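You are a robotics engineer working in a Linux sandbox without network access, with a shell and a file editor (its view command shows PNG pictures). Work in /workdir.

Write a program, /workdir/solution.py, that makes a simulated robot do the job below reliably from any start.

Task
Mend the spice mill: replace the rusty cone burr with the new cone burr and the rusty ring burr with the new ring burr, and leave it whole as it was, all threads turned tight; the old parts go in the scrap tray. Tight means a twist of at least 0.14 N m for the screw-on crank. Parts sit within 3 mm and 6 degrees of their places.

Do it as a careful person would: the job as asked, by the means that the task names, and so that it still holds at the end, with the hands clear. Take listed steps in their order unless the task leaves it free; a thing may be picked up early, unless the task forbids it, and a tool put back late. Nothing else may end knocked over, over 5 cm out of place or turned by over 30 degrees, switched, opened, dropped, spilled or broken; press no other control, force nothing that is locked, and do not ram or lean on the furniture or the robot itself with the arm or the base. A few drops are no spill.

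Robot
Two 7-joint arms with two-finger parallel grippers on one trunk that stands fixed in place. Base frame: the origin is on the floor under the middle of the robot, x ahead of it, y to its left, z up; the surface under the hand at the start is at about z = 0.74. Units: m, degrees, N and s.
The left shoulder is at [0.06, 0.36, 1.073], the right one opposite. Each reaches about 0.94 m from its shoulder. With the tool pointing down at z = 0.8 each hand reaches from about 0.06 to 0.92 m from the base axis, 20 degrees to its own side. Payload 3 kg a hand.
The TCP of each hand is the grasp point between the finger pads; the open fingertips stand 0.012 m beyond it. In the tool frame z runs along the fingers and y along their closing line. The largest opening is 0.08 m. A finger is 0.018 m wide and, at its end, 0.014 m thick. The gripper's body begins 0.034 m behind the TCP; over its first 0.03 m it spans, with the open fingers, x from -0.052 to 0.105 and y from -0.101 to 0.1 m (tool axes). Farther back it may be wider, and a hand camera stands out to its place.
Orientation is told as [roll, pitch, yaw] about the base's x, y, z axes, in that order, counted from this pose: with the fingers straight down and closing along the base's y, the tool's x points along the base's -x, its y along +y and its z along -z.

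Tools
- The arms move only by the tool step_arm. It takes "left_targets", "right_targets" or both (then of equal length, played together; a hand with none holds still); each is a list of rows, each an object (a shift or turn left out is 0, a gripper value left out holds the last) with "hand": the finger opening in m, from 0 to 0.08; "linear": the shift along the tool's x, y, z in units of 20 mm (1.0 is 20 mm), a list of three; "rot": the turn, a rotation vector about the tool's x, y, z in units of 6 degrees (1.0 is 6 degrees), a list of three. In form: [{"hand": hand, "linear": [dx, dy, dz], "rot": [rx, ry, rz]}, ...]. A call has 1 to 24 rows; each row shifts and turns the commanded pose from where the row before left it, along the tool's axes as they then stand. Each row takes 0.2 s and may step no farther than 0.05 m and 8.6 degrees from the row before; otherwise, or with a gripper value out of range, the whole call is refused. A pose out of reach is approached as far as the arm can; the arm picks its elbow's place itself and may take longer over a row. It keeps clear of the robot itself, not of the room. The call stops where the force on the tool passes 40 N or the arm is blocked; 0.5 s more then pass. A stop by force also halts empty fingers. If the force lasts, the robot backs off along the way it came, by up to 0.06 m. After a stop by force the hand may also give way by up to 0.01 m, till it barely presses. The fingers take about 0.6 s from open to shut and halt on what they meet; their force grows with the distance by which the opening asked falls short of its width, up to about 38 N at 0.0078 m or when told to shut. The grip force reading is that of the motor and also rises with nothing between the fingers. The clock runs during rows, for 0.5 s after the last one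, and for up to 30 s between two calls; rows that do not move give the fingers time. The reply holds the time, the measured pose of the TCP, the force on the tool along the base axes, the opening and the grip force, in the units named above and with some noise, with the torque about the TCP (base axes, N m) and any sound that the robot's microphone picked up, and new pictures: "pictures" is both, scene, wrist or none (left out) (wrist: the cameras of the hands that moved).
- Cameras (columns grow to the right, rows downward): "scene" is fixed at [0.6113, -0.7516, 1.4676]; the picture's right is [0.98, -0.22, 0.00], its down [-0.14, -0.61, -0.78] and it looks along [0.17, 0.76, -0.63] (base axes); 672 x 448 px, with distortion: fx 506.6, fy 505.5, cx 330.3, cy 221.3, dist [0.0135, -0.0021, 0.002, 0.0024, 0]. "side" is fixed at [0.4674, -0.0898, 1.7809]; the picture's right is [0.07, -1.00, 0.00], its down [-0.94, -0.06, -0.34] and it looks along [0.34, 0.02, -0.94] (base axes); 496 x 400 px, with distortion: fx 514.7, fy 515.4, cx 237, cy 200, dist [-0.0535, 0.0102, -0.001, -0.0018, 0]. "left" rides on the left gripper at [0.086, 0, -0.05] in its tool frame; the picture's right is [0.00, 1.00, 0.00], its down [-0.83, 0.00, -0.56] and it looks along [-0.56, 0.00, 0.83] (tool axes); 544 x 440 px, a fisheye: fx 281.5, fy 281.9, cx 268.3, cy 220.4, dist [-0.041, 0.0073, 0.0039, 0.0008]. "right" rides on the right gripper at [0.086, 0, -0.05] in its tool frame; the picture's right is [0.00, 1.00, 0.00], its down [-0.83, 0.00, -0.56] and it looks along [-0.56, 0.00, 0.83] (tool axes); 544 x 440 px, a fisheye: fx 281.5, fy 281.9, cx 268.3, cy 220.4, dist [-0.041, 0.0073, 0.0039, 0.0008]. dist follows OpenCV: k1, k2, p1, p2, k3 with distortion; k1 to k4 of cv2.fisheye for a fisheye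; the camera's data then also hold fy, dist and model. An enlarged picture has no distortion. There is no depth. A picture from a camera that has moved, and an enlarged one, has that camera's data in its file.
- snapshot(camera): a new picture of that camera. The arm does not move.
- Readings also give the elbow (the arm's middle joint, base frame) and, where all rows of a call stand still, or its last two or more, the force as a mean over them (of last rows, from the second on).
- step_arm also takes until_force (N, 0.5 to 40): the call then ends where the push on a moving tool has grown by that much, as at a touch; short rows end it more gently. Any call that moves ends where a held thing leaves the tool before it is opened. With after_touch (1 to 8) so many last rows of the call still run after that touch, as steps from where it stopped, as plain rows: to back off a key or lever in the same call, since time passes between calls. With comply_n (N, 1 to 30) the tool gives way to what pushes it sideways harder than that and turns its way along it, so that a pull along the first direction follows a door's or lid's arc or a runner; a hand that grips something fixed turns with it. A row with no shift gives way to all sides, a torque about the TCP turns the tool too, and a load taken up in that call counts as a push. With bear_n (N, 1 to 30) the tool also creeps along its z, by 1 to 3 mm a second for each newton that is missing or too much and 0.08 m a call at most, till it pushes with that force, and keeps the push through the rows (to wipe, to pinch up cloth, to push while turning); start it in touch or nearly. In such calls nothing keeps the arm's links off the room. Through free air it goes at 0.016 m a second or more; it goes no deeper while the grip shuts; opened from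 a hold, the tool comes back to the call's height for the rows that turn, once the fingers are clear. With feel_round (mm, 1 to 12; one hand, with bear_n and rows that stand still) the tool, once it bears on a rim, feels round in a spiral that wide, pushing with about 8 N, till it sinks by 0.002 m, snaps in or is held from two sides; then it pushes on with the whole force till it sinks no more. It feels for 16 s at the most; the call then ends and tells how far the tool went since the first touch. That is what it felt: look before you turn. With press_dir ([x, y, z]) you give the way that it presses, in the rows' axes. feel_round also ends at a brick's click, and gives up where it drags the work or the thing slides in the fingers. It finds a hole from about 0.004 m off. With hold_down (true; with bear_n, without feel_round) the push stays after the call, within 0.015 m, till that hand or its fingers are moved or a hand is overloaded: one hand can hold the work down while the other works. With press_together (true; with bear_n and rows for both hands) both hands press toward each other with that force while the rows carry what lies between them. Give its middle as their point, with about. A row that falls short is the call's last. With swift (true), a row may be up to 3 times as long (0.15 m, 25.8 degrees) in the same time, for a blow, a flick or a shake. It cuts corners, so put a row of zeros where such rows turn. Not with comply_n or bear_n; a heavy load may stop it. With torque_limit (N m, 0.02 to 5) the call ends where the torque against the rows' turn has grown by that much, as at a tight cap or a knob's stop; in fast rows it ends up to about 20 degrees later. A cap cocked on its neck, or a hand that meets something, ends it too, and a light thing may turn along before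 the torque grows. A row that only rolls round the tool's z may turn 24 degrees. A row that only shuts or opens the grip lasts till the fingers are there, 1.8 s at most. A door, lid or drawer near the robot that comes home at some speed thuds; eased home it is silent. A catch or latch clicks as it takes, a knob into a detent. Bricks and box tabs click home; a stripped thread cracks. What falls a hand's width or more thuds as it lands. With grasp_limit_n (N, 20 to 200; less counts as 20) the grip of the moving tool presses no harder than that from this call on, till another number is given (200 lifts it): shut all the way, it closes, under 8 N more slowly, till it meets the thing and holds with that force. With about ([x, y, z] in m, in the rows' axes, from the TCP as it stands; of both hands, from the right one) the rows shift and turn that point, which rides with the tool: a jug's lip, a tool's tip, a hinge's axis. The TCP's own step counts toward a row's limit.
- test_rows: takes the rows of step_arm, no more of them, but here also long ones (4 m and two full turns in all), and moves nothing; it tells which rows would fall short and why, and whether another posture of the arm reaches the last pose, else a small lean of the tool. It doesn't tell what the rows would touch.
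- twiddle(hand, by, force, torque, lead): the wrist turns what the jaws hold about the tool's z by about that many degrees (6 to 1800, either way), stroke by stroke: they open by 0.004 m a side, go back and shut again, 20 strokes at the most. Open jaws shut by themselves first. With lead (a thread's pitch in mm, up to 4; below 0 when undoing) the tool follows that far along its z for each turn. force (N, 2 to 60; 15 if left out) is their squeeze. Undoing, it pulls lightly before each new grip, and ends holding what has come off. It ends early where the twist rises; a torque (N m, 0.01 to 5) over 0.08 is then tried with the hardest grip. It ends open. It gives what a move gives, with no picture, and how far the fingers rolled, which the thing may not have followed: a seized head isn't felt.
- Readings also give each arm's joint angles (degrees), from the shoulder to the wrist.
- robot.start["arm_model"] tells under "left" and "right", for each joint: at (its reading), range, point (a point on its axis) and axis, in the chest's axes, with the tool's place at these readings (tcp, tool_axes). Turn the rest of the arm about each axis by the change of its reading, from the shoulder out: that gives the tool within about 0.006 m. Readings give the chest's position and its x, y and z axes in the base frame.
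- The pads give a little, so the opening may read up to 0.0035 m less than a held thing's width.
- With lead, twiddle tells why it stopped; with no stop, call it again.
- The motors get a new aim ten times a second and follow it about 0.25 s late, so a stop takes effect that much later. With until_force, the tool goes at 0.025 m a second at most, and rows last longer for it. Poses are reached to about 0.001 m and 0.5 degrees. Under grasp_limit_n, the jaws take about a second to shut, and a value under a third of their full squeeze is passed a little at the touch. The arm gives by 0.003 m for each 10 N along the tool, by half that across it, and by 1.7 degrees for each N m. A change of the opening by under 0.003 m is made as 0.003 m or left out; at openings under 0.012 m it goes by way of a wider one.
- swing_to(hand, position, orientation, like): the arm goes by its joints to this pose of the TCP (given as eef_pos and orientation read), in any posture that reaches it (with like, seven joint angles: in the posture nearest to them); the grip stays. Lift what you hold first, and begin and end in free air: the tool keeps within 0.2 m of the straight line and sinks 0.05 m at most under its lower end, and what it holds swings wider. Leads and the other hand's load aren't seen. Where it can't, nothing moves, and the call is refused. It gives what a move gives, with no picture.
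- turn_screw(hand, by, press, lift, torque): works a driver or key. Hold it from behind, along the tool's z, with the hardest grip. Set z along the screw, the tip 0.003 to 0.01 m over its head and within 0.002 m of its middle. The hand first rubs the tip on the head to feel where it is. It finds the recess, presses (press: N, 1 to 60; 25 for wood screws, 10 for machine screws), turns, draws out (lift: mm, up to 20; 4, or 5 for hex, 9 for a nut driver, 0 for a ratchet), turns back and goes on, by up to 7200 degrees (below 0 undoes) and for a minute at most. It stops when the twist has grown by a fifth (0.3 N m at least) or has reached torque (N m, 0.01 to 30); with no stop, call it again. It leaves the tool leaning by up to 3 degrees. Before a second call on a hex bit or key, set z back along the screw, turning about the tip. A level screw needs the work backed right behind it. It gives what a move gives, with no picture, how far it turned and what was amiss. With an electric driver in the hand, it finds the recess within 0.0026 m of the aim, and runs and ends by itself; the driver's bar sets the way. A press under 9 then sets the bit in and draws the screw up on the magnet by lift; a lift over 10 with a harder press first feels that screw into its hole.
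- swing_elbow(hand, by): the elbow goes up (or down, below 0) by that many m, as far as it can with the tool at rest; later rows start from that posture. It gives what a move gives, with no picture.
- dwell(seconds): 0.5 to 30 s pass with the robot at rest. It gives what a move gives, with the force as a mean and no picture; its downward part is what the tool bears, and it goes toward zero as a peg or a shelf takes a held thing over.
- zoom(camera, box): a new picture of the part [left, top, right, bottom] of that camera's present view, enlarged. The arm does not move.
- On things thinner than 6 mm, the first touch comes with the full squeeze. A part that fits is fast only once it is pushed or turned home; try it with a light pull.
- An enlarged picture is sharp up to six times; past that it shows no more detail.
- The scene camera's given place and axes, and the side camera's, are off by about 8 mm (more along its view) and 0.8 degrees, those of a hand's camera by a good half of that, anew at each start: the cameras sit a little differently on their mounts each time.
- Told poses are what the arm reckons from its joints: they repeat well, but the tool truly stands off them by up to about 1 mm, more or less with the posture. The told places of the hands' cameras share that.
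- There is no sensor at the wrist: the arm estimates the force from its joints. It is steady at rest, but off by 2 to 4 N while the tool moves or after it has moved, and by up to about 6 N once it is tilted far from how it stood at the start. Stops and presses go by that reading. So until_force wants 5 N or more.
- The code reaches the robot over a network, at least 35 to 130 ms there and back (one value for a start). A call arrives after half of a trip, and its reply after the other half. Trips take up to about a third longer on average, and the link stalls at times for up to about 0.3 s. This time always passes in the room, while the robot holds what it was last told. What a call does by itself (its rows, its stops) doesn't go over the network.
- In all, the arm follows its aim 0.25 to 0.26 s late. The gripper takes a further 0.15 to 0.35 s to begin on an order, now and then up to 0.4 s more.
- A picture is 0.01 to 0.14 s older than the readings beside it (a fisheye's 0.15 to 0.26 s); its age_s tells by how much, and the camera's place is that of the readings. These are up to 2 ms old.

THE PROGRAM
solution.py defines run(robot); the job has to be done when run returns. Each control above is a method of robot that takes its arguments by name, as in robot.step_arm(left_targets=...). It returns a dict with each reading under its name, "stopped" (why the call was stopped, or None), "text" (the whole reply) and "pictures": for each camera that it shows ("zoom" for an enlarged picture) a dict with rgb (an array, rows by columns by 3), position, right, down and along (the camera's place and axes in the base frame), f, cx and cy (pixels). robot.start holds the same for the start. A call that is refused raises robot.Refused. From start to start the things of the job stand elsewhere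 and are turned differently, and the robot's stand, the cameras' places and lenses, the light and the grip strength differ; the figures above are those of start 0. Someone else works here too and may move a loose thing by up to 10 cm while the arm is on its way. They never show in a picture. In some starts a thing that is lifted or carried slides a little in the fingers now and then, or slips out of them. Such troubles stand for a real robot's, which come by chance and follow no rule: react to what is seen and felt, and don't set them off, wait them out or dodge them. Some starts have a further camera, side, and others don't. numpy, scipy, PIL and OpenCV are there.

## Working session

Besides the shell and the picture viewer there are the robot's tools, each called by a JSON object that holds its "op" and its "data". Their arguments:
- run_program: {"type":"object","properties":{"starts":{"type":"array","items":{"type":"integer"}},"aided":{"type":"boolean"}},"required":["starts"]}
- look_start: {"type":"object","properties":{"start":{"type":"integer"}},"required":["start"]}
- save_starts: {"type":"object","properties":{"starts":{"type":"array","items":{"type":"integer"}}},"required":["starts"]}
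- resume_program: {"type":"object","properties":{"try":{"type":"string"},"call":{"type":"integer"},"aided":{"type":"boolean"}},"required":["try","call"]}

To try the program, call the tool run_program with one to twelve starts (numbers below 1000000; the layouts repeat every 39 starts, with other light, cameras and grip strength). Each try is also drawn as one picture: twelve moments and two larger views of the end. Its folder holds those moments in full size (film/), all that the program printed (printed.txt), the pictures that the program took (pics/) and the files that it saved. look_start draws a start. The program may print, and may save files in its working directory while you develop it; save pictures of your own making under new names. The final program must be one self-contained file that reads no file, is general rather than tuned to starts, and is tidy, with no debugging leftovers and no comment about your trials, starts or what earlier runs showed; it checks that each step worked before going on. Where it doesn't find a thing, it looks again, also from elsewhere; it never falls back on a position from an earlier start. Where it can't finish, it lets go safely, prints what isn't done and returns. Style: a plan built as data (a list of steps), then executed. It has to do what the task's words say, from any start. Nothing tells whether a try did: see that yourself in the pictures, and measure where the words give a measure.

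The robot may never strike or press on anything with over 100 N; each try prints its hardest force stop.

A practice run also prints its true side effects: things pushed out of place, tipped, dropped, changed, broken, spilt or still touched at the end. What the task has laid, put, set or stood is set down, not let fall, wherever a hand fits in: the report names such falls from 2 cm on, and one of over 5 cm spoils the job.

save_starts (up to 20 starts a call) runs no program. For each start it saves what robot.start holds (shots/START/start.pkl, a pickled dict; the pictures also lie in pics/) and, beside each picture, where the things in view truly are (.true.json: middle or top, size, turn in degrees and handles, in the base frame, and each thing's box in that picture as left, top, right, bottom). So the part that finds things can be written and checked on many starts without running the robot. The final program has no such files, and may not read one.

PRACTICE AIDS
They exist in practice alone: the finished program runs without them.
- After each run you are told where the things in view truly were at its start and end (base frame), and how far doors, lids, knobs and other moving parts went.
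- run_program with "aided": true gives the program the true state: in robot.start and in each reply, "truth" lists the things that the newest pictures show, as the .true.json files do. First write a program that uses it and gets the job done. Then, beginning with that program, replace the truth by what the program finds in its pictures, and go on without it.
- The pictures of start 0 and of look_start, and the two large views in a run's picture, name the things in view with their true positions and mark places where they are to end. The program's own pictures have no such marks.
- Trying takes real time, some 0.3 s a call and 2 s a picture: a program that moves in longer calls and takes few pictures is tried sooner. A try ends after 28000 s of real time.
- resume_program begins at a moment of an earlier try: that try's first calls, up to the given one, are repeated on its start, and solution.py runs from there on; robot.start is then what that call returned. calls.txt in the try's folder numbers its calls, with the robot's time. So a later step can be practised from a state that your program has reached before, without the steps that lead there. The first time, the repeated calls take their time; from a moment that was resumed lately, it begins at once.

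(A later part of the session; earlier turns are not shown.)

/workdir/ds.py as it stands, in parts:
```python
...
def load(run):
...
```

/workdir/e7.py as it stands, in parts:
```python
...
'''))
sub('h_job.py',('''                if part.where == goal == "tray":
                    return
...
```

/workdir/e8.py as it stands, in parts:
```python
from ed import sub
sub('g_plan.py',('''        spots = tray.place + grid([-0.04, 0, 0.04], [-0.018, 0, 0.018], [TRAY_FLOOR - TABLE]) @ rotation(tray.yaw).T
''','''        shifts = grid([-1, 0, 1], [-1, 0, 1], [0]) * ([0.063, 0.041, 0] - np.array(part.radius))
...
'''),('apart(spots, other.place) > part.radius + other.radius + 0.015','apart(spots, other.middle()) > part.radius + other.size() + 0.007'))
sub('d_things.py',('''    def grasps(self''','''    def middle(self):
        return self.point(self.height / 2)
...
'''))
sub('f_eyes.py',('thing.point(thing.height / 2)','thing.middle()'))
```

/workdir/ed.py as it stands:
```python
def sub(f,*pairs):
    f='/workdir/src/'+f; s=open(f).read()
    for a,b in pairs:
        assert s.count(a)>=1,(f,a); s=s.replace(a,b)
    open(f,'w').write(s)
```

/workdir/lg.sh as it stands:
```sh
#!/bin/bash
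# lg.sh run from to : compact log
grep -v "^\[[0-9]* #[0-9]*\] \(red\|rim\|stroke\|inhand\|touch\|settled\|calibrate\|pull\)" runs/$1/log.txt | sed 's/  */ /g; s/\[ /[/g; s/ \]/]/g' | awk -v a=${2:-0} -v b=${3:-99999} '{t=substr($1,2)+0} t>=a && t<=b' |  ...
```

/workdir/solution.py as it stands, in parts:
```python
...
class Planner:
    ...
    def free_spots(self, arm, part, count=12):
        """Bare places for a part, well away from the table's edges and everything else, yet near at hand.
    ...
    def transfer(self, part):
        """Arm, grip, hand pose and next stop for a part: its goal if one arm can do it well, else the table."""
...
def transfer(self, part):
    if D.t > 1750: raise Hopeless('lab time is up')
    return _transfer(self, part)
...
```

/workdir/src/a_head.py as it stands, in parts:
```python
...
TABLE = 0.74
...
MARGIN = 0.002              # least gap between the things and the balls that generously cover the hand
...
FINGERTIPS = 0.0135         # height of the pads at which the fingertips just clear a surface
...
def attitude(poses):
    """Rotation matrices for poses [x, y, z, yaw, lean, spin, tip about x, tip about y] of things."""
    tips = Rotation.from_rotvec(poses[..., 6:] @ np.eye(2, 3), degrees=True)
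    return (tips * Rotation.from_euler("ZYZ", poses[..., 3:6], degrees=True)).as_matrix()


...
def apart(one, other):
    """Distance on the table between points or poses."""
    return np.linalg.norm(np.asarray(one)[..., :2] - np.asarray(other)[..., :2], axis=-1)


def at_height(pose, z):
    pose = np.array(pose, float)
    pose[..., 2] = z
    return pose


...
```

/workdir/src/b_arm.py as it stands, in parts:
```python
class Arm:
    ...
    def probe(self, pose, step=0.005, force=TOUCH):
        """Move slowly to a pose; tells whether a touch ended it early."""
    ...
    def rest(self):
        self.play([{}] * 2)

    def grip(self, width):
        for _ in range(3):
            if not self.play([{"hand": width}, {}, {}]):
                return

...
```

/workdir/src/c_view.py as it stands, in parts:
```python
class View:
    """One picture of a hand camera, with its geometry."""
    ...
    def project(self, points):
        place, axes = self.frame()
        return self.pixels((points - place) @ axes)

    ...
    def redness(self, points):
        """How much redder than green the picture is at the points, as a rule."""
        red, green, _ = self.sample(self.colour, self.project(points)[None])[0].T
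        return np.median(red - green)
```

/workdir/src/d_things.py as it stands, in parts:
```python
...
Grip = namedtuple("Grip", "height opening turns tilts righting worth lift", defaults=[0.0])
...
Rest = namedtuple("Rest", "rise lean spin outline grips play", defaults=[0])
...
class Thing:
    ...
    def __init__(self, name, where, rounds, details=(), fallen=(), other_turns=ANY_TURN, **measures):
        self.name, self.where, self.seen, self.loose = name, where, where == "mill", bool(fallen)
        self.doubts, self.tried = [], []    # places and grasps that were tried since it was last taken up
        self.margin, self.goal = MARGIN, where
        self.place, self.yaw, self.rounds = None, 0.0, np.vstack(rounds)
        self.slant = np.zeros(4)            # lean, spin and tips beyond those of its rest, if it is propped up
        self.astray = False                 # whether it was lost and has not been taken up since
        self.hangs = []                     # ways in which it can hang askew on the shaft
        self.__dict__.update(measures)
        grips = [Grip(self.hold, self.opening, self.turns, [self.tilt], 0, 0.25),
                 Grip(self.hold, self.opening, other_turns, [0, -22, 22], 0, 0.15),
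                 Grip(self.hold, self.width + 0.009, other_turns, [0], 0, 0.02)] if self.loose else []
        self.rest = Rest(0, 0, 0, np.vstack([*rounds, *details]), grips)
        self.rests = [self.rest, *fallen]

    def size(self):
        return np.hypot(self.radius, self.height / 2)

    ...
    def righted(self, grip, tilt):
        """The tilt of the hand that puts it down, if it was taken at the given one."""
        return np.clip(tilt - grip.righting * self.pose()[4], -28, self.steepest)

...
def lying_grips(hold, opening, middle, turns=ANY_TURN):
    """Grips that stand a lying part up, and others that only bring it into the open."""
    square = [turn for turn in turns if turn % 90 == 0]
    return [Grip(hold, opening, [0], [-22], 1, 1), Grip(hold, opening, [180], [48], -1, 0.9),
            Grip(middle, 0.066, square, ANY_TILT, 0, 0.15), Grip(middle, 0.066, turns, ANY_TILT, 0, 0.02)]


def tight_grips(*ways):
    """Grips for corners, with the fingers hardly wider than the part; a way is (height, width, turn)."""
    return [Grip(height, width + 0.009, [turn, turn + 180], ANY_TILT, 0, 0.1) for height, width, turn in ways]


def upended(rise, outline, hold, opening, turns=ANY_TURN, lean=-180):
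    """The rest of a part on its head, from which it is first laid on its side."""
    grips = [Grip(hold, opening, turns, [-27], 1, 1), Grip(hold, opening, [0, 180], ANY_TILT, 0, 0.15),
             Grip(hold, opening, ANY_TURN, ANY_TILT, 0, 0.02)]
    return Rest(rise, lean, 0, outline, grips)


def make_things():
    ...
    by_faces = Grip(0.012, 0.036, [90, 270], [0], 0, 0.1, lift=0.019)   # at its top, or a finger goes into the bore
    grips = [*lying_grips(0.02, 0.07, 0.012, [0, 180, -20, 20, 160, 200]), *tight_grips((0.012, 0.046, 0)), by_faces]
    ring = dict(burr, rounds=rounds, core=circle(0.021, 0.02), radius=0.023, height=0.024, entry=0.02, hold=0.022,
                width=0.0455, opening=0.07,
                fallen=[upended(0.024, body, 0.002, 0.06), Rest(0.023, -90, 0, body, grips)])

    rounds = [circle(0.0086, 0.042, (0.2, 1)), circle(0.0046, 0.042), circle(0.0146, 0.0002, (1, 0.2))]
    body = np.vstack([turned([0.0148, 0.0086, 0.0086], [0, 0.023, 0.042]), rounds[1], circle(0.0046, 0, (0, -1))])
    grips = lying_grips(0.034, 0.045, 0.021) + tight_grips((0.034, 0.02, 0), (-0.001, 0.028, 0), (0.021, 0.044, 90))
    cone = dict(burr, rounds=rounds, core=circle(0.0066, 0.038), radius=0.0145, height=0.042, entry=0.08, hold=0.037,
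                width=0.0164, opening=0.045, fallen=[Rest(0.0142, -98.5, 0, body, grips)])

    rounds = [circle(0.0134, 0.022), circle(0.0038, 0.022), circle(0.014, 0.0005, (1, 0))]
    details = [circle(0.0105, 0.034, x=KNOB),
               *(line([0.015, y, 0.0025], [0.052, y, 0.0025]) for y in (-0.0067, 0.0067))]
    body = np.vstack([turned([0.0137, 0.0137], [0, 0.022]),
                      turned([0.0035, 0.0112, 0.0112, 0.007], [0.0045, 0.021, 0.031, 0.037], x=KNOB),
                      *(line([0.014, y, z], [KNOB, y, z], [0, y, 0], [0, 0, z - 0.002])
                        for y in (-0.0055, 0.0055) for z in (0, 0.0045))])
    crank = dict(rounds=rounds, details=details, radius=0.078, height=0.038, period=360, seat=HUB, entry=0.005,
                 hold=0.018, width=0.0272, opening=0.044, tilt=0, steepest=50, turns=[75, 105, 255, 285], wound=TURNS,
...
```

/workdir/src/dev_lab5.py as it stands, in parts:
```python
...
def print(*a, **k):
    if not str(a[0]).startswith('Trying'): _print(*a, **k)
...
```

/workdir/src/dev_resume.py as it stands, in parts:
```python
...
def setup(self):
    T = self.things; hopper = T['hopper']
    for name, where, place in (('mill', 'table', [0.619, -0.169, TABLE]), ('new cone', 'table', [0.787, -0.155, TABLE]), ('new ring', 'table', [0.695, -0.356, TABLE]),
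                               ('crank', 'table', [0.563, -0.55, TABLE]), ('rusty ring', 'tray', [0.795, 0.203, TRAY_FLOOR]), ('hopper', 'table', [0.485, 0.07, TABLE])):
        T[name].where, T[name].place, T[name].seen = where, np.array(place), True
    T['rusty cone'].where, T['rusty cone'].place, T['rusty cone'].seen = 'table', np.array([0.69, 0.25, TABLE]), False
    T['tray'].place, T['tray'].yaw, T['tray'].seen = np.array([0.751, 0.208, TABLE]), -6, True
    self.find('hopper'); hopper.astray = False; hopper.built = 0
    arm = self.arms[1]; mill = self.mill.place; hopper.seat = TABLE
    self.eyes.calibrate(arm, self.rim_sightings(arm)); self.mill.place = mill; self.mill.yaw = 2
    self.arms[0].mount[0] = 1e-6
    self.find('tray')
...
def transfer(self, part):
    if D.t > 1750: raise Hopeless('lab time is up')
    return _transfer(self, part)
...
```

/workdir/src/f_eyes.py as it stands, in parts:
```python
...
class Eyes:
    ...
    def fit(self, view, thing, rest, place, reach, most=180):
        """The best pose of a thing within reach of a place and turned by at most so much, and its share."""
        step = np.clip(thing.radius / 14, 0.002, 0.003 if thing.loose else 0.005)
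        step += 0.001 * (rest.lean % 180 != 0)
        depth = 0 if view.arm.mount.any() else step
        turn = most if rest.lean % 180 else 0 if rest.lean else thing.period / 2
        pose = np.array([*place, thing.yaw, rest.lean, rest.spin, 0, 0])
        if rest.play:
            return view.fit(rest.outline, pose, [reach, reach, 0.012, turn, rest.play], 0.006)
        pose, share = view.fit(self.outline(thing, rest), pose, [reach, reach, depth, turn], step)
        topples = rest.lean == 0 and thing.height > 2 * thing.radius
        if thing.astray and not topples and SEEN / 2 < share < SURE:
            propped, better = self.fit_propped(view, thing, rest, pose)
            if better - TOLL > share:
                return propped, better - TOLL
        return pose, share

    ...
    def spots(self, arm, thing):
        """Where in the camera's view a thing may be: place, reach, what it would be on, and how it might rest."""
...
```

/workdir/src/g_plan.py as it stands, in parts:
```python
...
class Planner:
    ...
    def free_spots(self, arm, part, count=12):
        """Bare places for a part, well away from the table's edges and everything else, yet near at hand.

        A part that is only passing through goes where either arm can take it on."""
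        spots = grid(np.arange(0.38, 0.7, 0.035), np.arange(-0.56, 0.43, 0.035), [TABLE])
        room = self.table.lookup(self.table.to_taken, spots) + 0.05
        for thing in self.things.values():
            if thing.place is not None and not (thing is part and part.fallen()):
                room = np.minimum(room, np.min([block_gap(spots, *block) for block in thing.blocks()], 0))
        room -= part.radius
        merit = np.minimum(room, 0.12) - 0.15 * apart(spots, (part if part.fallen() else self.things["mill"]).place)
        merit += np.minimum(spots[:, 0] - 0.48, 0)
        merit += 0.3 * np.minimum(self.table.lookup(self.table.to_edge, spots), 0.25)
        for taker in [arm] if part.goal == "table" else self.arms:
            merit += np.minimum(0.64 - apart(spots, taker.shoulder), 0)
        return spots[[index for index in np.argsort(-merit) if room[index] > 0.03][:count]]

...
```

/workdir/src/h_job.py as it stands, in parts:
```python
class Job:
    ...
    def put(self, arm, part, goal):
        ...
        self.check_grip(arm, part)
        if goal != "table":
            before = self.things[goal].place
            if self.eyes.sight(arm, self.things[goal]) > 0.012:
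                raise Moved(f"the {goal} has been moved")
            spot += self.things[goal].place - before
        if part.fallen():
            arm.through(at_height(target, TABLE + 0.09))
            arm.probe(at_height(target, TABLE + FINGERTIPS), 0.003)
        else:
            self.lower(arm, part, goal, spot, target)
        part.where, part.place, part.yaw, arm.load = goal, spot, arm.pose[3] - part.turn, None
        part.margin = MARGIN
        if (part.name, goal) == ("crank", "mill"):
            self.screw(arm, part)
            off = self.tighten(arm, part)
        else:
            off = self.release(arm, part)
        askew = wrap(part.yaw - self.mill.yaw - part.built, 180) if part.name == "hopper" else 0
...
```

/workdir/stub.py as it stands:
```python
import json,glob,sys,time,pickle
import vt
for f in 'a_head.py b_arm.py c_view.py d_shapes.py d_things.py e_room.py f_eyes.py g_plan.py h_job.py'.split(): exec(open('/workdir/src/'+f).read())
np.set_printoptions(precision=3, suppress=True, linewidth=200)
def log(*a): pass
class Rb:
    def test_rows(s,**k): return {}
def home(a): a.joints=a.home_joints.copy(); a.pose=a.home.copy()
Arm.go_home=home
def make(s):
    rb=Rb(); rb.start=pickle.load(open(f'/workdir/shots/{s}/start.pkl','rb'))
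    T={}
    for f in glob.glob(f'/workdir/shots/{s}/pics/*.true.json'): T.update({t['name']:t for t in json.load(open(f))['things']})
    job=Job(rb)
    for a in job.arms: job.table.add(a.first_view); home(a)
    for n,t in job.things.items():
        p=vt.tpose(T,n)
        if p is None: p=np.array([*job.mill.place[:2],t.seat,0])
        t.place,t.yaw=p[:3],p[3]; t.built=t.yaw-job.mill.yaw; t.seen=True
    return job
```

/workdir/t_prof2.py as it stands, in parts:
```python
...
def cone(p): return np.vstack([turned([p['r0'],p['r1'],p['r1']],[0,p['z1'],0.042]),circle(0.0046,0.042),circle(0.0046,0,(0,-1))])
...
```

View /workdir/runs/056_start29/film.png

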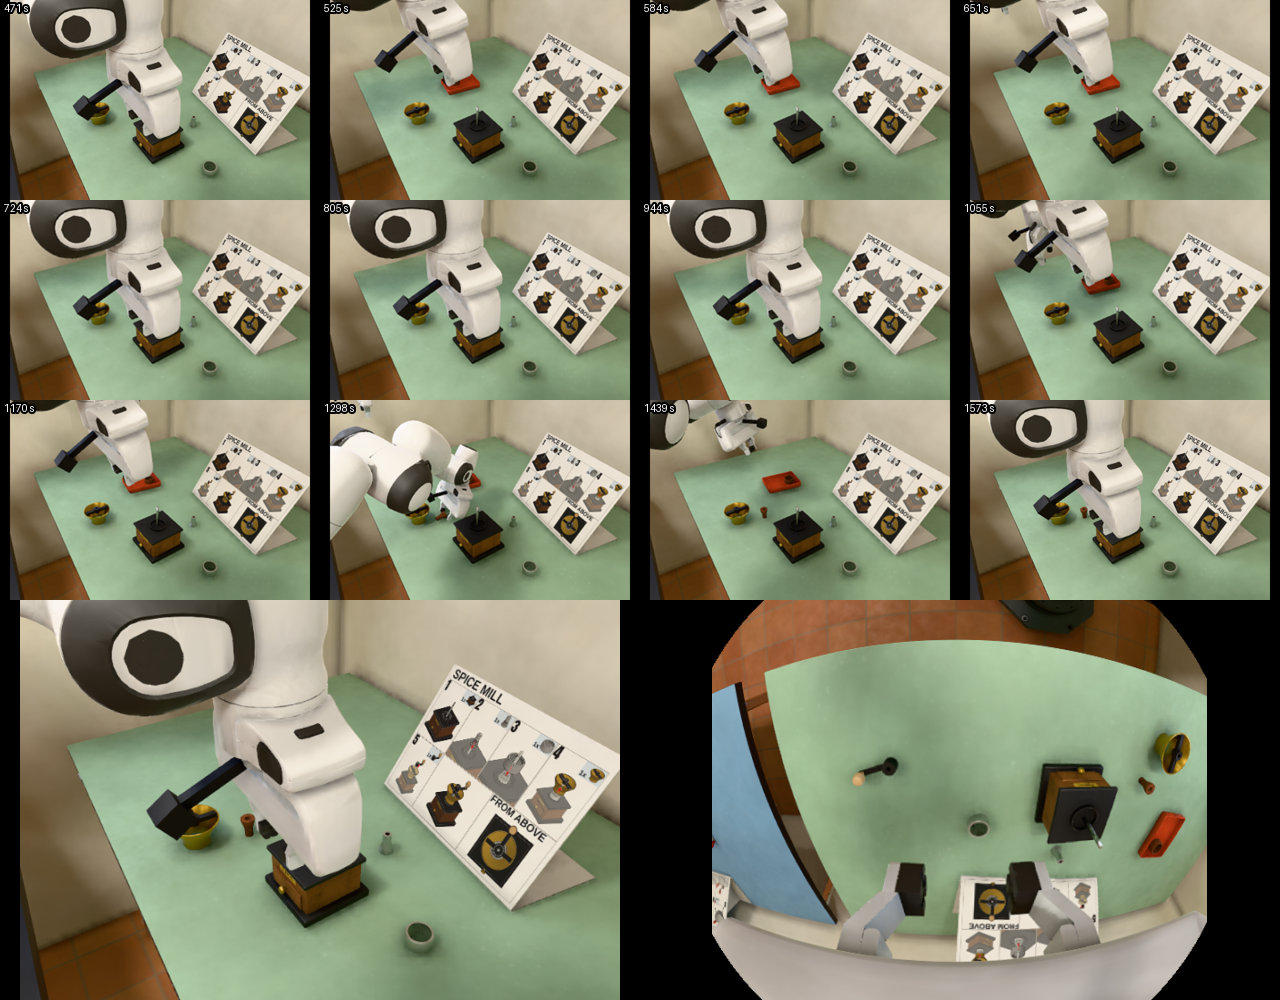

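```bash
cd /workdir; sed -n 118,124p src/d_things.py; python3 - <<'E'
from ed import sub
sub('d_things.py',
("""    grips = lying_grips(0.034, 0.045, 0.021) + tight_grips((0.034, 0.02, 0), (-0.001, 0.028, 0), (0.021, 0.044, 90))
""","""    by_foot = Grip(-0.001, 0.037, [0, 180], [0], 0, 0.03)   # for when its neck is in a corner
    grips = [*lying_grips(0.034, 0.045, 0.021), *tight_grips((0.034, 0.02, 0), (0.021, 0.044, 90)), by_foot]
"""),
("""                width=0.0164, opening=0.045, fallen=[Rest(0.0142, -98.5, 0, body, grips)])
""","""                width=0.0164, opening=0.045,
                fallen=[Rest(0.0142, -98.5, 0, body, grips), upended(0.042, body, 0.004, 0.05)])
"""),
("""        self.margin, self.goal = MARGIN, where
""","""        self.laid = []                      # spots where it was put down after a fall
        self.margin, self.goal = MARGIN, where
"""))
sub('f_eyes.py',("topples = rest.lean == 0 and","topples = rest.lean % 180 == 0 and"))
sub('g_plan.py',
("""        merit += np.minimum(spots[:, 0] - 0.48, 0)
""","""        merit += np.minimum(spots[:, 0] - 0.48, 0) - 0.1 * sum(apart(spots, spot) < 0.08 for spot in part.laid)
"""))
sub('h_job.py',
("""            arm.probe(at_height(target, TABLE + FINGERTIPS), 0.003)
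""","""            arm.probe(at_height(target, TABLE + FINGERTIPS), 0.003)
            part.laid += [spot] * (abs(part.upright - part.taken) < 1)
"""))
E
grep -n "part.upright" src/*.py
```

```text
    rounds = [circle(0.0086, 0.042, (0.2, 1)), circle(0.0046, 0.042), circle(0.0146, 0.0002, (1, 0.2))]
    body = np.vstack([turned([0.0148, 0.0086, 0.0086], [0, 0.023, 0.042]), rounds[1], circle(0.0046, 0, (0, -1))])
    grips = lying_grips(0.034, 0.045, 0.021) + tight_grips((0.034, 0.02, 0), (-0.001, 0.028, 0), (0.021, 0.044, 90))
    cone = dict(burr, rounds=rounds, core=circle(0.0066, 0.038), radius=0.0145, height=0.042, entry=0.08, hold=0.037,
                width=0.0164, opening=0.045, fallen=[Rest(0.0142, -98.5, 0, body, grips)])

    rounds = [circle(0.0134, 0.022), circle(0.0038, 0.022), circle(0.014, 0.0005, (1, 0))]
src/dev_lab3.py:15:        target = self.planner.choose(arm, *self.planner.places(arm, part, goal, part.upright, [part.turn]))
src/dev_lab4.py:15:        target = self.planner.choose(arm, *self.planner.places(arm, part, goal, part.upright, [part.turn]))
src/dev_lab5.py:18:        target = self.planner.choose(arm, *self.planner.places(arm, part, goal, part.upright, [part.turn]))
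src/h_job.py:205:        part.upright = part.righted(grip, grasp[4])
src/h_job.py:217:        target = self.planner.choose(arm, *self.planner.places(arm, part, goal, part.upright, [part.turn]))
src/h_job.py:232:            part.laid += [spot] * (abs(part.upright - part.taken) < 1)
```

```bash
cd /workdir; python3 - <<'E'
from ed import sub
sub('d_things.py',
("""        self.laid = []                      # spots where it was put down after a fall
""","""        self.cramped = []                   # places where it lay and could not be stood up
"""))
sub('g_plan.py',("for spot in part.laid)","for spot in part.cramped)"))
sub('h_job.py',
("""            part.laid += [spot] * (abs(part.upright - part.taken) < 1)
""",""),
("""        part.upright = part.righted(grip, grasp[4])
""","""        part.upright = part.righted(grip, grasp[4])
        if part.fallen() and not grip.righting:
            part.cramped.append(part.place)
"""))
sub('dev_resume.py',("np.array([0.69, 0.25, TABLE]), False","np.array([0.586, 0.036, TABLE]), False"),("D.t > 1750","D.t > 2000"))
E
./mk dev_resume.py; awk '$2>1418 && $2<1432' runs/056_start29/calls.txt | tr '\n' ';'
```

```text
1480 ../solution.py
1005 1419.7 s step_arm;1006 1421.2 s step_arm;1007 1422.2 s step_arm;1008 1423.8 s step_arm;1009 1425.6 s step_arm;1010 1425.8 s test_rows;1011 1428.2 s step_arm;1012 1428.3 s snapshot;1013 1428.7 s zoom;1014 1429.8 s zoom;1015 1431.0 s zoom;1016 1431.9 s zoom;
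```

{"op": "resume_program", "data": {"try": "056_start29", "call": 1009}}

```text
start 29: the program ran to its end; ended at 1647 s after 163 calls; force stops 1, the hardest at 110 N; side effects: none; picture: runs/057_start29/film.png
truly, at the start (base frame, m): spice mill middle [0.616, -0.169, 0.824], turned -88.0 degrees; new cone burr middle [0.787, -0.155, 0.761], turned 88.0 degrees; new ring burr middle [0.695, -0.356, 0.752], turned 51.0 degrees; hopper middle [0.619, -0.169, 0.865], turned -88.0 degrees; screw-on crank middle [0.649, -0.168, 0.915], turned -88.0 degrees; rusty cone burr middle [0.619, -0.169, 0.849], turned -88.0 degrees; rusty ring burr middle [0.619, -0.169, 0.84], turned -88.0 degrees; scrap top [0.725, 0.22, 0.744], turned -90.0 degrees; scrap tray middle [0.725, 0.22, 0.752], turned -90.0 degrees
truly, at the end (base frame, m): spice mill middle [0.616, -0.169, 0.824], turned -88.0 degrees; new cone burr middle [0.787, -0.155, 0.761], turned 88.0 degrees; new ring burr middle [0.695, -0.356, 0.752], turned 51.0 degrees; hopper middle [0.486, 0.07, 0.771], turned 180.0 degrees; screw-on crank middle [0.564, -0.554, 0.759], turned -165.0 degrees; rusty cone burr middle [0.723, 0.247, 0.755], turned -129.0 degrees; rusty ring burr middle [0.799, 0.206, 0.756], turned -8.0 degrees; scrap top [0.761, 0.214, 0.744], turned -97.0 degrees
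Stopped: the rusty cone is not to be found. Not done:
('move', 'rusty cone', 'tray')
('withdraw',)
```

```bash
cd /workdir; grep -n "STOP\|TROUBLE" runs/057_start29/log.txt | cut -c1-200; head -3 runs/057_start29/log.txt | cut -c1-200; grep -v "s step_arm$\|s zoom$\|s snapshot$\|s test_rows$\|s swing_to$" runs/057_start29/calls.txt | head; diff <(head -1009 runs/056_start29/calls.txt) <(head -1009 runs/057_start29/calls.txt) | head -12; grep -n "STOP" src/dev.py; ./lg.sh 057_start29 0 3000 150 | grep "found\|0.744\]" | head -20
```

```text
16:[1635 #136] STOPPED Traceback (most recent call last):
[1435 #10] find hopper table [0.486 0.072 0.74 ] 0.8 [0.487 0.073 0.74  0.168 0.    0.    0.    0.   ]
[1435 #10] find hopper table [0.486 0.072 0.74 ] 0.52 [  0.507   0.058   0.745 -39.686 -31.95    0.      0.      0.   ]
[1435 #10] find hopper table [0.486 0.072 0.74 ] 0.38 [   0.463    0.086    0.821    5.388 -180.       0.     -14.961  -28.778]
858,1009c858,1009
< 858 1186.7 s step_arm
< 859 1187.0 s test_rows
< 860 1190.3 s step_arm
< 861 1192.7 s step_arm
< 862 1198.1 s step_arm
< 863 1199.3 s step_arm
< 864 1200.9 s step_arm
< 865 1202.3 s step_arm
< 866 1204.0 s step_arm
< 867 1206.2 s step_arm
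< 868 1207.2 s step_arm
19:            if r.get('stopped') and 'as much as was asked' not in r['stopped'] and 'torque grew' not in r['stopped']: log('STOP', name, r['stopped'][:90])
[1435 #10] found hopper table 0.8 [0.487 0.073 0.74 0.168 0. 0. 0. 0.]
[1474 #25] found tray table 0.59 [0.76 0.215 0.74 -7.393 0. 0. 0. 0.]
 raise Hopeless(f"the {thing.name} is not to be found")
<run_path>.Hopeless: the rusty cone is not to be found
```

```bash
cd /workdir; cat > t_upcone.py <<'E'
from stub import *
job=make(29); cone=job.things['rusty cone']; cone.astray=True; cone.where='table'
arm=job.arms[0]
def test(run,lo,hi,centre,label):
    n=0
    for f in sorted(glob.glob(f'runs/{run}/pics/*zoom.json'), key=lambda f:int(f.split('/')[-1].split('_')[0])):
        k=int(f.split('/')[-1].split('_')[0])
        if not lo<=k<=hi: continue
        d=json.load(open(f)); d['rgb']=cv2.imread(f.replace('.json','.png'))[...,::-1]
        arm.mount=np.array([1e-6,0,0,0,0,0])
        v=View(arm,d); p=np.array([*centre,TABLE+0.02])
        px=v.project(p)/v.size
        if not ((px>0.25)&(px<0.75)).all() or np.linalg.norm(v.told_place-p)*v.size[0]/v.focal[0]>0.3: continue
        res=[]
        for rest in cone.rests:
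            pose,share=job.eyes.fit(v,cone,rest,np.array([*centre,TABLE+rest.rise]),0.04)
            res.append(f'{rest.lean:6.0f}: {share:.2f} {pose[:2]} red {v.redness(pose[:3]+cone.core[:,:3]@attitude(pose).T):.2f}')
        print(label,k,*res,sep=' | '); n+=1
        if n>=7: break
ks=sorted(int(f.split('/')[-1].split('_')[0]) for f in glob.glob('runs/056_start29/pics/*zoom.json'))
test('056_start29',ks[-95],9999,[0.575,0.04],'upended')
test('045_start29',0,9999,[0.787,-0.155],'standing')
E
python3 t_upcone.py
```

```text
upended | 876 |      0: 0.11 [0.542 0.067] red -0.11 |    -98: 0.24 [0.535 0.047] red -0.33 |   -180: 0.08 [0.539 0.069] red -0.14
upended | 894 |      0: 0.12 [0.541 0.074] red -0.10 |    -98: 0.17 [0.533 0.023] red -0.03 |   -180: 0.10 [0.547 0.078] red -0.15
upended | 903 |      0: 0.07 [0.552 0.074] red -0.18 |    -98: 0.21 [0.542 0.037] red -0.19 |   -180: 0.10 [0.549 0.074] red -0.18
upended | 936 |      0: 0.11 [0.584 0.046] red 0.58 |    -98: 0.85 [0.59 0.04] red 0.59 |   -180: 0.13 [0.585 0.048] red 0.59
upended | 943 |      0: 0.21 [0.587 0.046] red 0.54 |    -98: 0.61 [0.591 0.04 ] red 0.59 |   -180: 0.20 [0.548 0.072] red -0.22
upended | 946 |      0: 0.18 [0.575 0.07 ] red 0.59 |    -98: 0.72 [0.591 0.042] red 0.59 |   -180: 0.20 [0.577 0.059] red 0.59
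upended | 970 |      0: 0.13 [0.579 0.028] red 0.56 |    -98: 0.64 [0.584 0.037] red 0.61 |   -180: 0.27 [0.571 0.036] red 0.57
standing | 120 |      0: 0.37 [ 0.784 -0.155] red -0.16 |    -98: 0.25 [ 0.805 -0.148] red -0.16 |   -180: 0.13 [ 0.757 -0.141] red 0.44
standing | 121 |      0: 0.42 [ 0.784 -0.155] red -0.16 |    -98: 0.25 [ 0.807 -0.147] red -0.17 |   -180: 0.12 [ 0.757 -0.142] red 0.44
standing | 449 |      0: 0.61 [ 0.789 -0.149] red 0.03 |    -98: 0.25 [ 0.788 -0.149] red -0.20 |   -180: 0.40 [ 0.789 -0.15 ] red 0.03
standing | 454 |      0: 0.43 [ 0.789 -0.148] red 0.05 |    -98: 0.24 [ 0.812 -0.157] red -0.18 |   -180: 0.23 [ 0.789 -0.147] red -0.11
```

```bash
cd /workdir; sed -i "s/test('056_start29',ks\[-95\],9999,\[0.575,0.04\],'upended')/test('056_start29',1075,9999,[0.585,0.04],'upended')/; s/if n>=7/if n>=12/" t_upcone.py; ls runs/056_start29/pics | grep png | sort -n | tail -120 | tr '\n' ' ' | cut -c1-900; python3 t_upcone.py
```

```text
855_zoom.png 867_left.png 868_zoom.png 871_left.png 872_zoom.png 873_zoom.png 874_zoom.png 875_zoom.png 876_zoom.png 877_zoom.png 878_zoom.png 881_left.png 882_zoom.png 883_zoom.png 884_zoom.png 885_zoom.png 886_zoom.png 887_zoom.png 890_left.png 891_zoom.png 892_zoom.png 893_zoom.png 894_zoom.png 895_zoom.png 896_zoom.png 897_zoom.png 900_left.png 901_zoom.png 902_zoom.png 903_zoom.png 904_zoom.png 905_zoom.png 910_zoom.png 913_zoom.png 935_left.png 936_zoom.png 943_zoom.png 946_zoom.png 969_right.png 970_zoom.png 974_zoom.png 976_zoom.png 997_right.png 998_zoom.png 1002_zoom.png 1004_zoom.png 1025_right.png 1026_zoom.png 1030_zoom.png 1032_zoom.png 1055_right.png 1056_zoom.png 1060_zoom.png 1064_zoom.png 1077_right.png 1078_zoom.png 1079_zoom.png 1080_zoom.png 1081_zoom.png 1084_right.png 1085_zoom.png 1086_zoom.png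 1088_zoom.png 1089_zoom.png 1090_zoom.png 1096_left.png 1097_zoom.png 
upended | 1078 |      0: 0.17 [0.587 0.04 ] red 0.58 |    -98: 0.19 [0.6   0.037] red -0.15 |   -180: 0.39 [0.58  0.033] red 0.58
upended | 1081 |      0: 0.20 [0.587 0.041] red 0.58 |    -98: 0.18 [0.6   0.037] red -0.15 |   -180: 0.41 [0.58  0.034] red 0.57
upended | 1085 |      0: 0.25 [0.58  0.028] red 0.61 |    -98: 0.22 [0.559 0.055] red -0.19 |   -180: 0.41 [0.582 0.028] red 0.61
upended | 1090 |      0: 0.23 [0.58  0.028] red 0.61 |    -98: 0.22 [0.558 0.056] red -0.20 |   -180: 0.41 [0.582 0.028] red 0.62
upended | 1097 |      0: 0.24 [0.584 0.028] red 0.61 |    -98: 0.20 [0.576 0.028] red -0.20 |   -180: 0.75 [0.583 0.034] red 0.60
upended | 1099 |      0: 0.22 [0.584 0.028] red 0.62 |    -98: 0.23 [0.577 0.026] red -0.20 |   -180: 0.75 [0.583 0.034] red 0.60
upended | 1115 |      0: 0.17 [0.59  0.001] red -0.14 |    -98: 0.32 [0.588 0.025] red 0.61 |   -180: 0.69 [0.586 0.033] red 0.56
upended | 1116 |      0: 0.18 [0.586 0.034] red 0.61 |    -98: 0.30 [0.588 0.025] red 0.62 |   -180: 0.68 [0.586 0.033] red 0.55
upended | 1118 |      0: 0.17 [0.586 0.035] red 0.61 |    -98: 0.32 [0.588 0.025] red 0.62 |   -180: 0.71 [0.587 0.032] red 0.56
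upended | 1122 |      0: 0.17 [0.587 0.034] red 0.61 |    -98: 0.37 [0.571 0.007] red 0.57 |   -180: 0.70 [0.586 0.032] red 0.57
upended | 1123 |      0: 0.18 [0.566 0.001] red -0.11 |    -98: 0.36 [0.571 0.007] red 0.56 |   -180: 0.69 [0.586 0.032] red 0.55
upended | 1126 |      0: 0.18 [0.587 0.034] red 0.60 |    -98: 0.36 [0.57  0.007] red 0.57 |   -180: 0.70 [0.586 0.032] red 0.55
standing | 120 |      0: 0.37 [ 0.784 -0.155] red -0.16 |    -98: 0.25 [ 0.805 -0.148] red -0.16 |   -180: 0.13 [ 0.757 -0.141] red 0.44
standing | 121 |      0: 0.42 [ 0.784 -0.155] red -0.16 |    -98: 0.25 [ 0.807 -0.147] red -0.17 |   -180: 0.12 [ 0.757 -0.142] red 0.44
standing | 449 |      0: 0.61 [ 0.789 -0.149] red 0.03 |    -98: 0.25 [ 0.788 -0.149] red -0.20 |   -180: 0.40 [ 0.789 -0.15 ] red 0.03
standing | 454 |      0: 0.43 [ 0.789 -0.148] red 0.05 |    -98: 0.24 [ 0.812 -0.157] red -0.18 |   -180: 0.23 [ 0.789 -0.147] red -0.11
```

```bash
cd /workdir; cat > t_upplan.py <<'E'
from stub import *
job=make(29); cone=job.things['rusty cone']; cone.astray=True; cone.where='table'; cone.goal='tray'
for n,p in (('hopper',[0.487,0.07]),('crank',[0.563,-0.55])):
    t=job.things[n]; t.where='table'; t.place=np.array([*p,TABLE])
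cone.rest=cone.rests[2]; cone.place=np.array([0.585,0.033,TABLE+0.042])
arm,grip,grasp,stop=job.planner.transfer(cone); print(arm.hand,grip[:2],grip[3:],grasp,stop,cone.righted(grip,grasp[4]))
print(job.planner.free_spots(arm,cone)[:3])
cone.rest=cone.rests[1]; cone.place=np.array([0.585,0.037,TABLE+0.0142]); cone.yaw=4
arm,grip,grasp,stop=job.planner.transfer(cone); print(arm.hand,grip[:2],grip[3:],grasp,stop)
cone.cramped.append(cone.place); print(job.planner.free_spots(arm,cone)[:3])
E
python3 t_upplan.py; cp -r src src_v8_bak; python3 mkfinal.py; cp solution.py final_v4.py; diff final_v3.py solution.py
```

```text
left (0.004, 0.05) ([-27], 1, 1, 0.0) [   0.585    0.033    0.778 -208.     -27.   ] table 50.0
[[ 0.59   0.     0.74 ]
 [ 0.555 -0.035  0.74 ]
 [ 0.59   0.035  0.74 ]]
left (0.021, 0.066) ([0, -22, 25, 45], 0, 0.15, 0.0) [ 0.564  0.036  0.754  4.    25.   ] table
[[ 0.52  -0.035  0.74 ]
 [ 0.485 -0.07   0.74 ]
 [ 0.485 -0.035  0.74 ]]
1403 lines
51a52
> FAINT = 0.35                # the same, in the tray, against which rust hardly shows
495a497
>         self.cramped = []                   # places where it lay and could not be stood up
513a516,519
>     def disturb(self):
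>         """Note that it may have been shifted."""
>         self.seen, self.doubts = False, []
> 
595c601,602
<     grips = lying_grips(0.034, 0.045, 0.021) + tight_grips((0.034, 0.02, 0), (0.006, 0.03, 0), (0.021, 0.044, 90))
---
>     by_foot = Grip(-0.001, 0.037, [0, 180], [0], 0, 0.03)   # for when its neck is in a corner
>     grips = [*lying_grips(0.034, 0.045, 0.021), *tight_grips((0.034, 0.02, 0), (0.021, 0.044, 90)), by_foot]
597c604,605
<                 width=0.0164, opening=0.045, fallen=[Rest(0.0142, -98.5, 0, body, grips)])
---
>                 width=0.0164, opening=0.045,
>                 fallen=[Rest(0.0142, -98.5, 0, body, grips), upended(0.042, body, 0.004, 0.05)])
760c768,769
<         if thing.astray and SEEN / 2 < share < SURE:
---
>         topples = rest.lean % 180 == 0 and thing.height > 2 * thing.radius
>         if thing.astray and not topples and SEEN / 2 < share < SURE:
839c848,849
<                 if share > FOUND and not (thing.loose and self.mistaken(view, thing, pose)):
---
>                 in_tray = self.in_tray(thing, pose)
>                 if share > (FAINT if in_tray else FOUND) and not (thing.loose and self.mistaken(view, thing, pose)):
841c851
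<                     found.append(Likeness(trust, "tray" if self.in_tray(thing, pose) else where, rest, pose))
---
>                     found.append(Likeness(trust, "tray" if in_tray else where, rest, pose))
972c982
<         merit += np.minimum(spots[:, 0] - 0.48, 0)
---
>         merit += np.minimum(spots[:, 0] - 0.48, 0) - 0.1 * sum(apart(spots, spot) < 0.08 for spot in part.cramped)
984c994,995
<                 spots = spots[apart(spots, other.middle()) > part.radius + other.size() + 0.007]
---
>                 away = apart(spots, other.middle())
>                 spots = spots[away > max(part.radius + other.size() + 0.007, 0.85 * other.astray * away.max(initial=0))]
1004a1016,1022
>     def astride(self, grasps, opening):
>         """For each hand pose, whether a wall of the tray would come between the fingers."""
>         tray = self.things["tray"]
>         points = grasps[:, :3] + np.multiply.outer([-1, 0, 1], tool_axes(grasps)[..., 1]) * (opening / 2 + 0.005)
>         inside = (np.abs((points - tray.place) @ rotation(tray.yaw)) < [0.079, 0.059, 0.04]).all(-1)
>         return inside.any(0) & ~inside.all(0)
> 
1021c1039,1040
<                     merits = part.promise(grasps) * (merits if part.period and stop == "mill" else merits.max())
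---
>                     merits = merits if part.period and stop == "mill" else merits.max()
>                     merits = merits * part.promise(grasps) * ~self.astride(grasps, grip.opening)
1073a1093,1095
>     def find_lost(self):
>         self.find(*[thing.name for thing in self.things.values() if not thing.seen])
> 
1119c1141
<         part, arm, nudged, crowded, patience = self.things[name], None, False, False, 30
---
>         part, arm, nudged, crowded, patience = self.things[name], None, False, False, 36 if tidy else 16
1125a1148
>                 self.find_lost()
1129c1152
<                 self.find(*[thing.name for thing in self.things.values() if not thing.seen])
---
>                     continue
1135c1158
<                     print(f"The {name} lies in the tray, but could not be taken up and set down there.")
---
>                     print(f"The {name} could not be taken up and set down again; it is left as it lies in the tray.")
1146,1147d1168
<                 if part.where in ("table", "tray") and (part.fallen() if blocked else not nudged):
<                     part.seen = False
1149a1171,1173
>                     part.seen = not (part.fallen() and part.where == "table")
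>                 elif part.where in ("table", "tray") and not nudged:
>                     part.seen = False
1154c1178,1179
<         """Move aside the parts that stand close to one that cannot be taken."""
---
>         """Move the neighbours of a part that cannot be taken aside, and roll it away from the tray's walls."""
>         near = 0.065 if part.where == "tray" else 0.1
1156c1181
<             if other.loose and other is not part and other.where != "mill" and apart(other.place, part.place) < 0.1:
---
>             if other.loose and other is not part and other.where != "mill" and apart(other.place, part.place) < near:
1157a1183,1207
>                 if part.fallen():
>                     part.disturb()
>         self.find_lost()
>         to_wall = min(block_gap(at_height(part.point(0.008), TABLE), *wall) for wall in self.things["tray"].blocks())
>         if part.where == "tray" and part.fallen() and to_wall < part.radius + 0.01:
>             self.roll_inward(part)
> 
>     def roll_inward(self, part):
>         """Roll a lying part towards the middle of the tray, under the tips of the shut fingers."""
>         tray, thickest, across = self.things["tray"], part.point(0.008), rotation(part.yaw)[:, 1]
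>         across *= np.sign(across @ (tray.place - thickest))
>         poses = np.array([[*thickest + (part.radius + FINGERTIPS) * UP, yaw, 0] for yaw in ANY_TURN])
>         for arm in sorted(self.arms, key=lambda arm: apart(arm.shoulder, thickest)):
>             pose = self.planner.choose(arm, poses, 1.0, Errand(part, 0))
>             if pose is not None:
>                 arm.travel(at_height(pose, TRAVEL))
>                 arm.grip(0)
>                 arm.through(at_height(pose, pose[2] + 0.025))
>                 if arm.probe(at_height(pose, pose[2] - 0.01), 0.002):
>                     arm.probe(arm.pose + [*0.03 * across, 0, 0], 0.003, 2 * TOUCH)
>                 arm.rise()
>                 arm.grip(0.08)
>                 part.disturb()
>                 tray.disturb()
>                 return
1175,1177d1224
<             tray = self.things["tray"]
<             if apart(tray.place, part.place) < 0.15:    # the falling part may have shifted it
<                 tray.seen, tray.doubts = False, []
1179a1227,1228
>             if part.where != "mill" and apart(self.things["tray"].place, part.place) < 0.15:
>                 self.things["tray"].disturb()
1208a1258,1259
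>         if part.fallen() and not grip.righting:
>             part.cramped.append(part.place)
```

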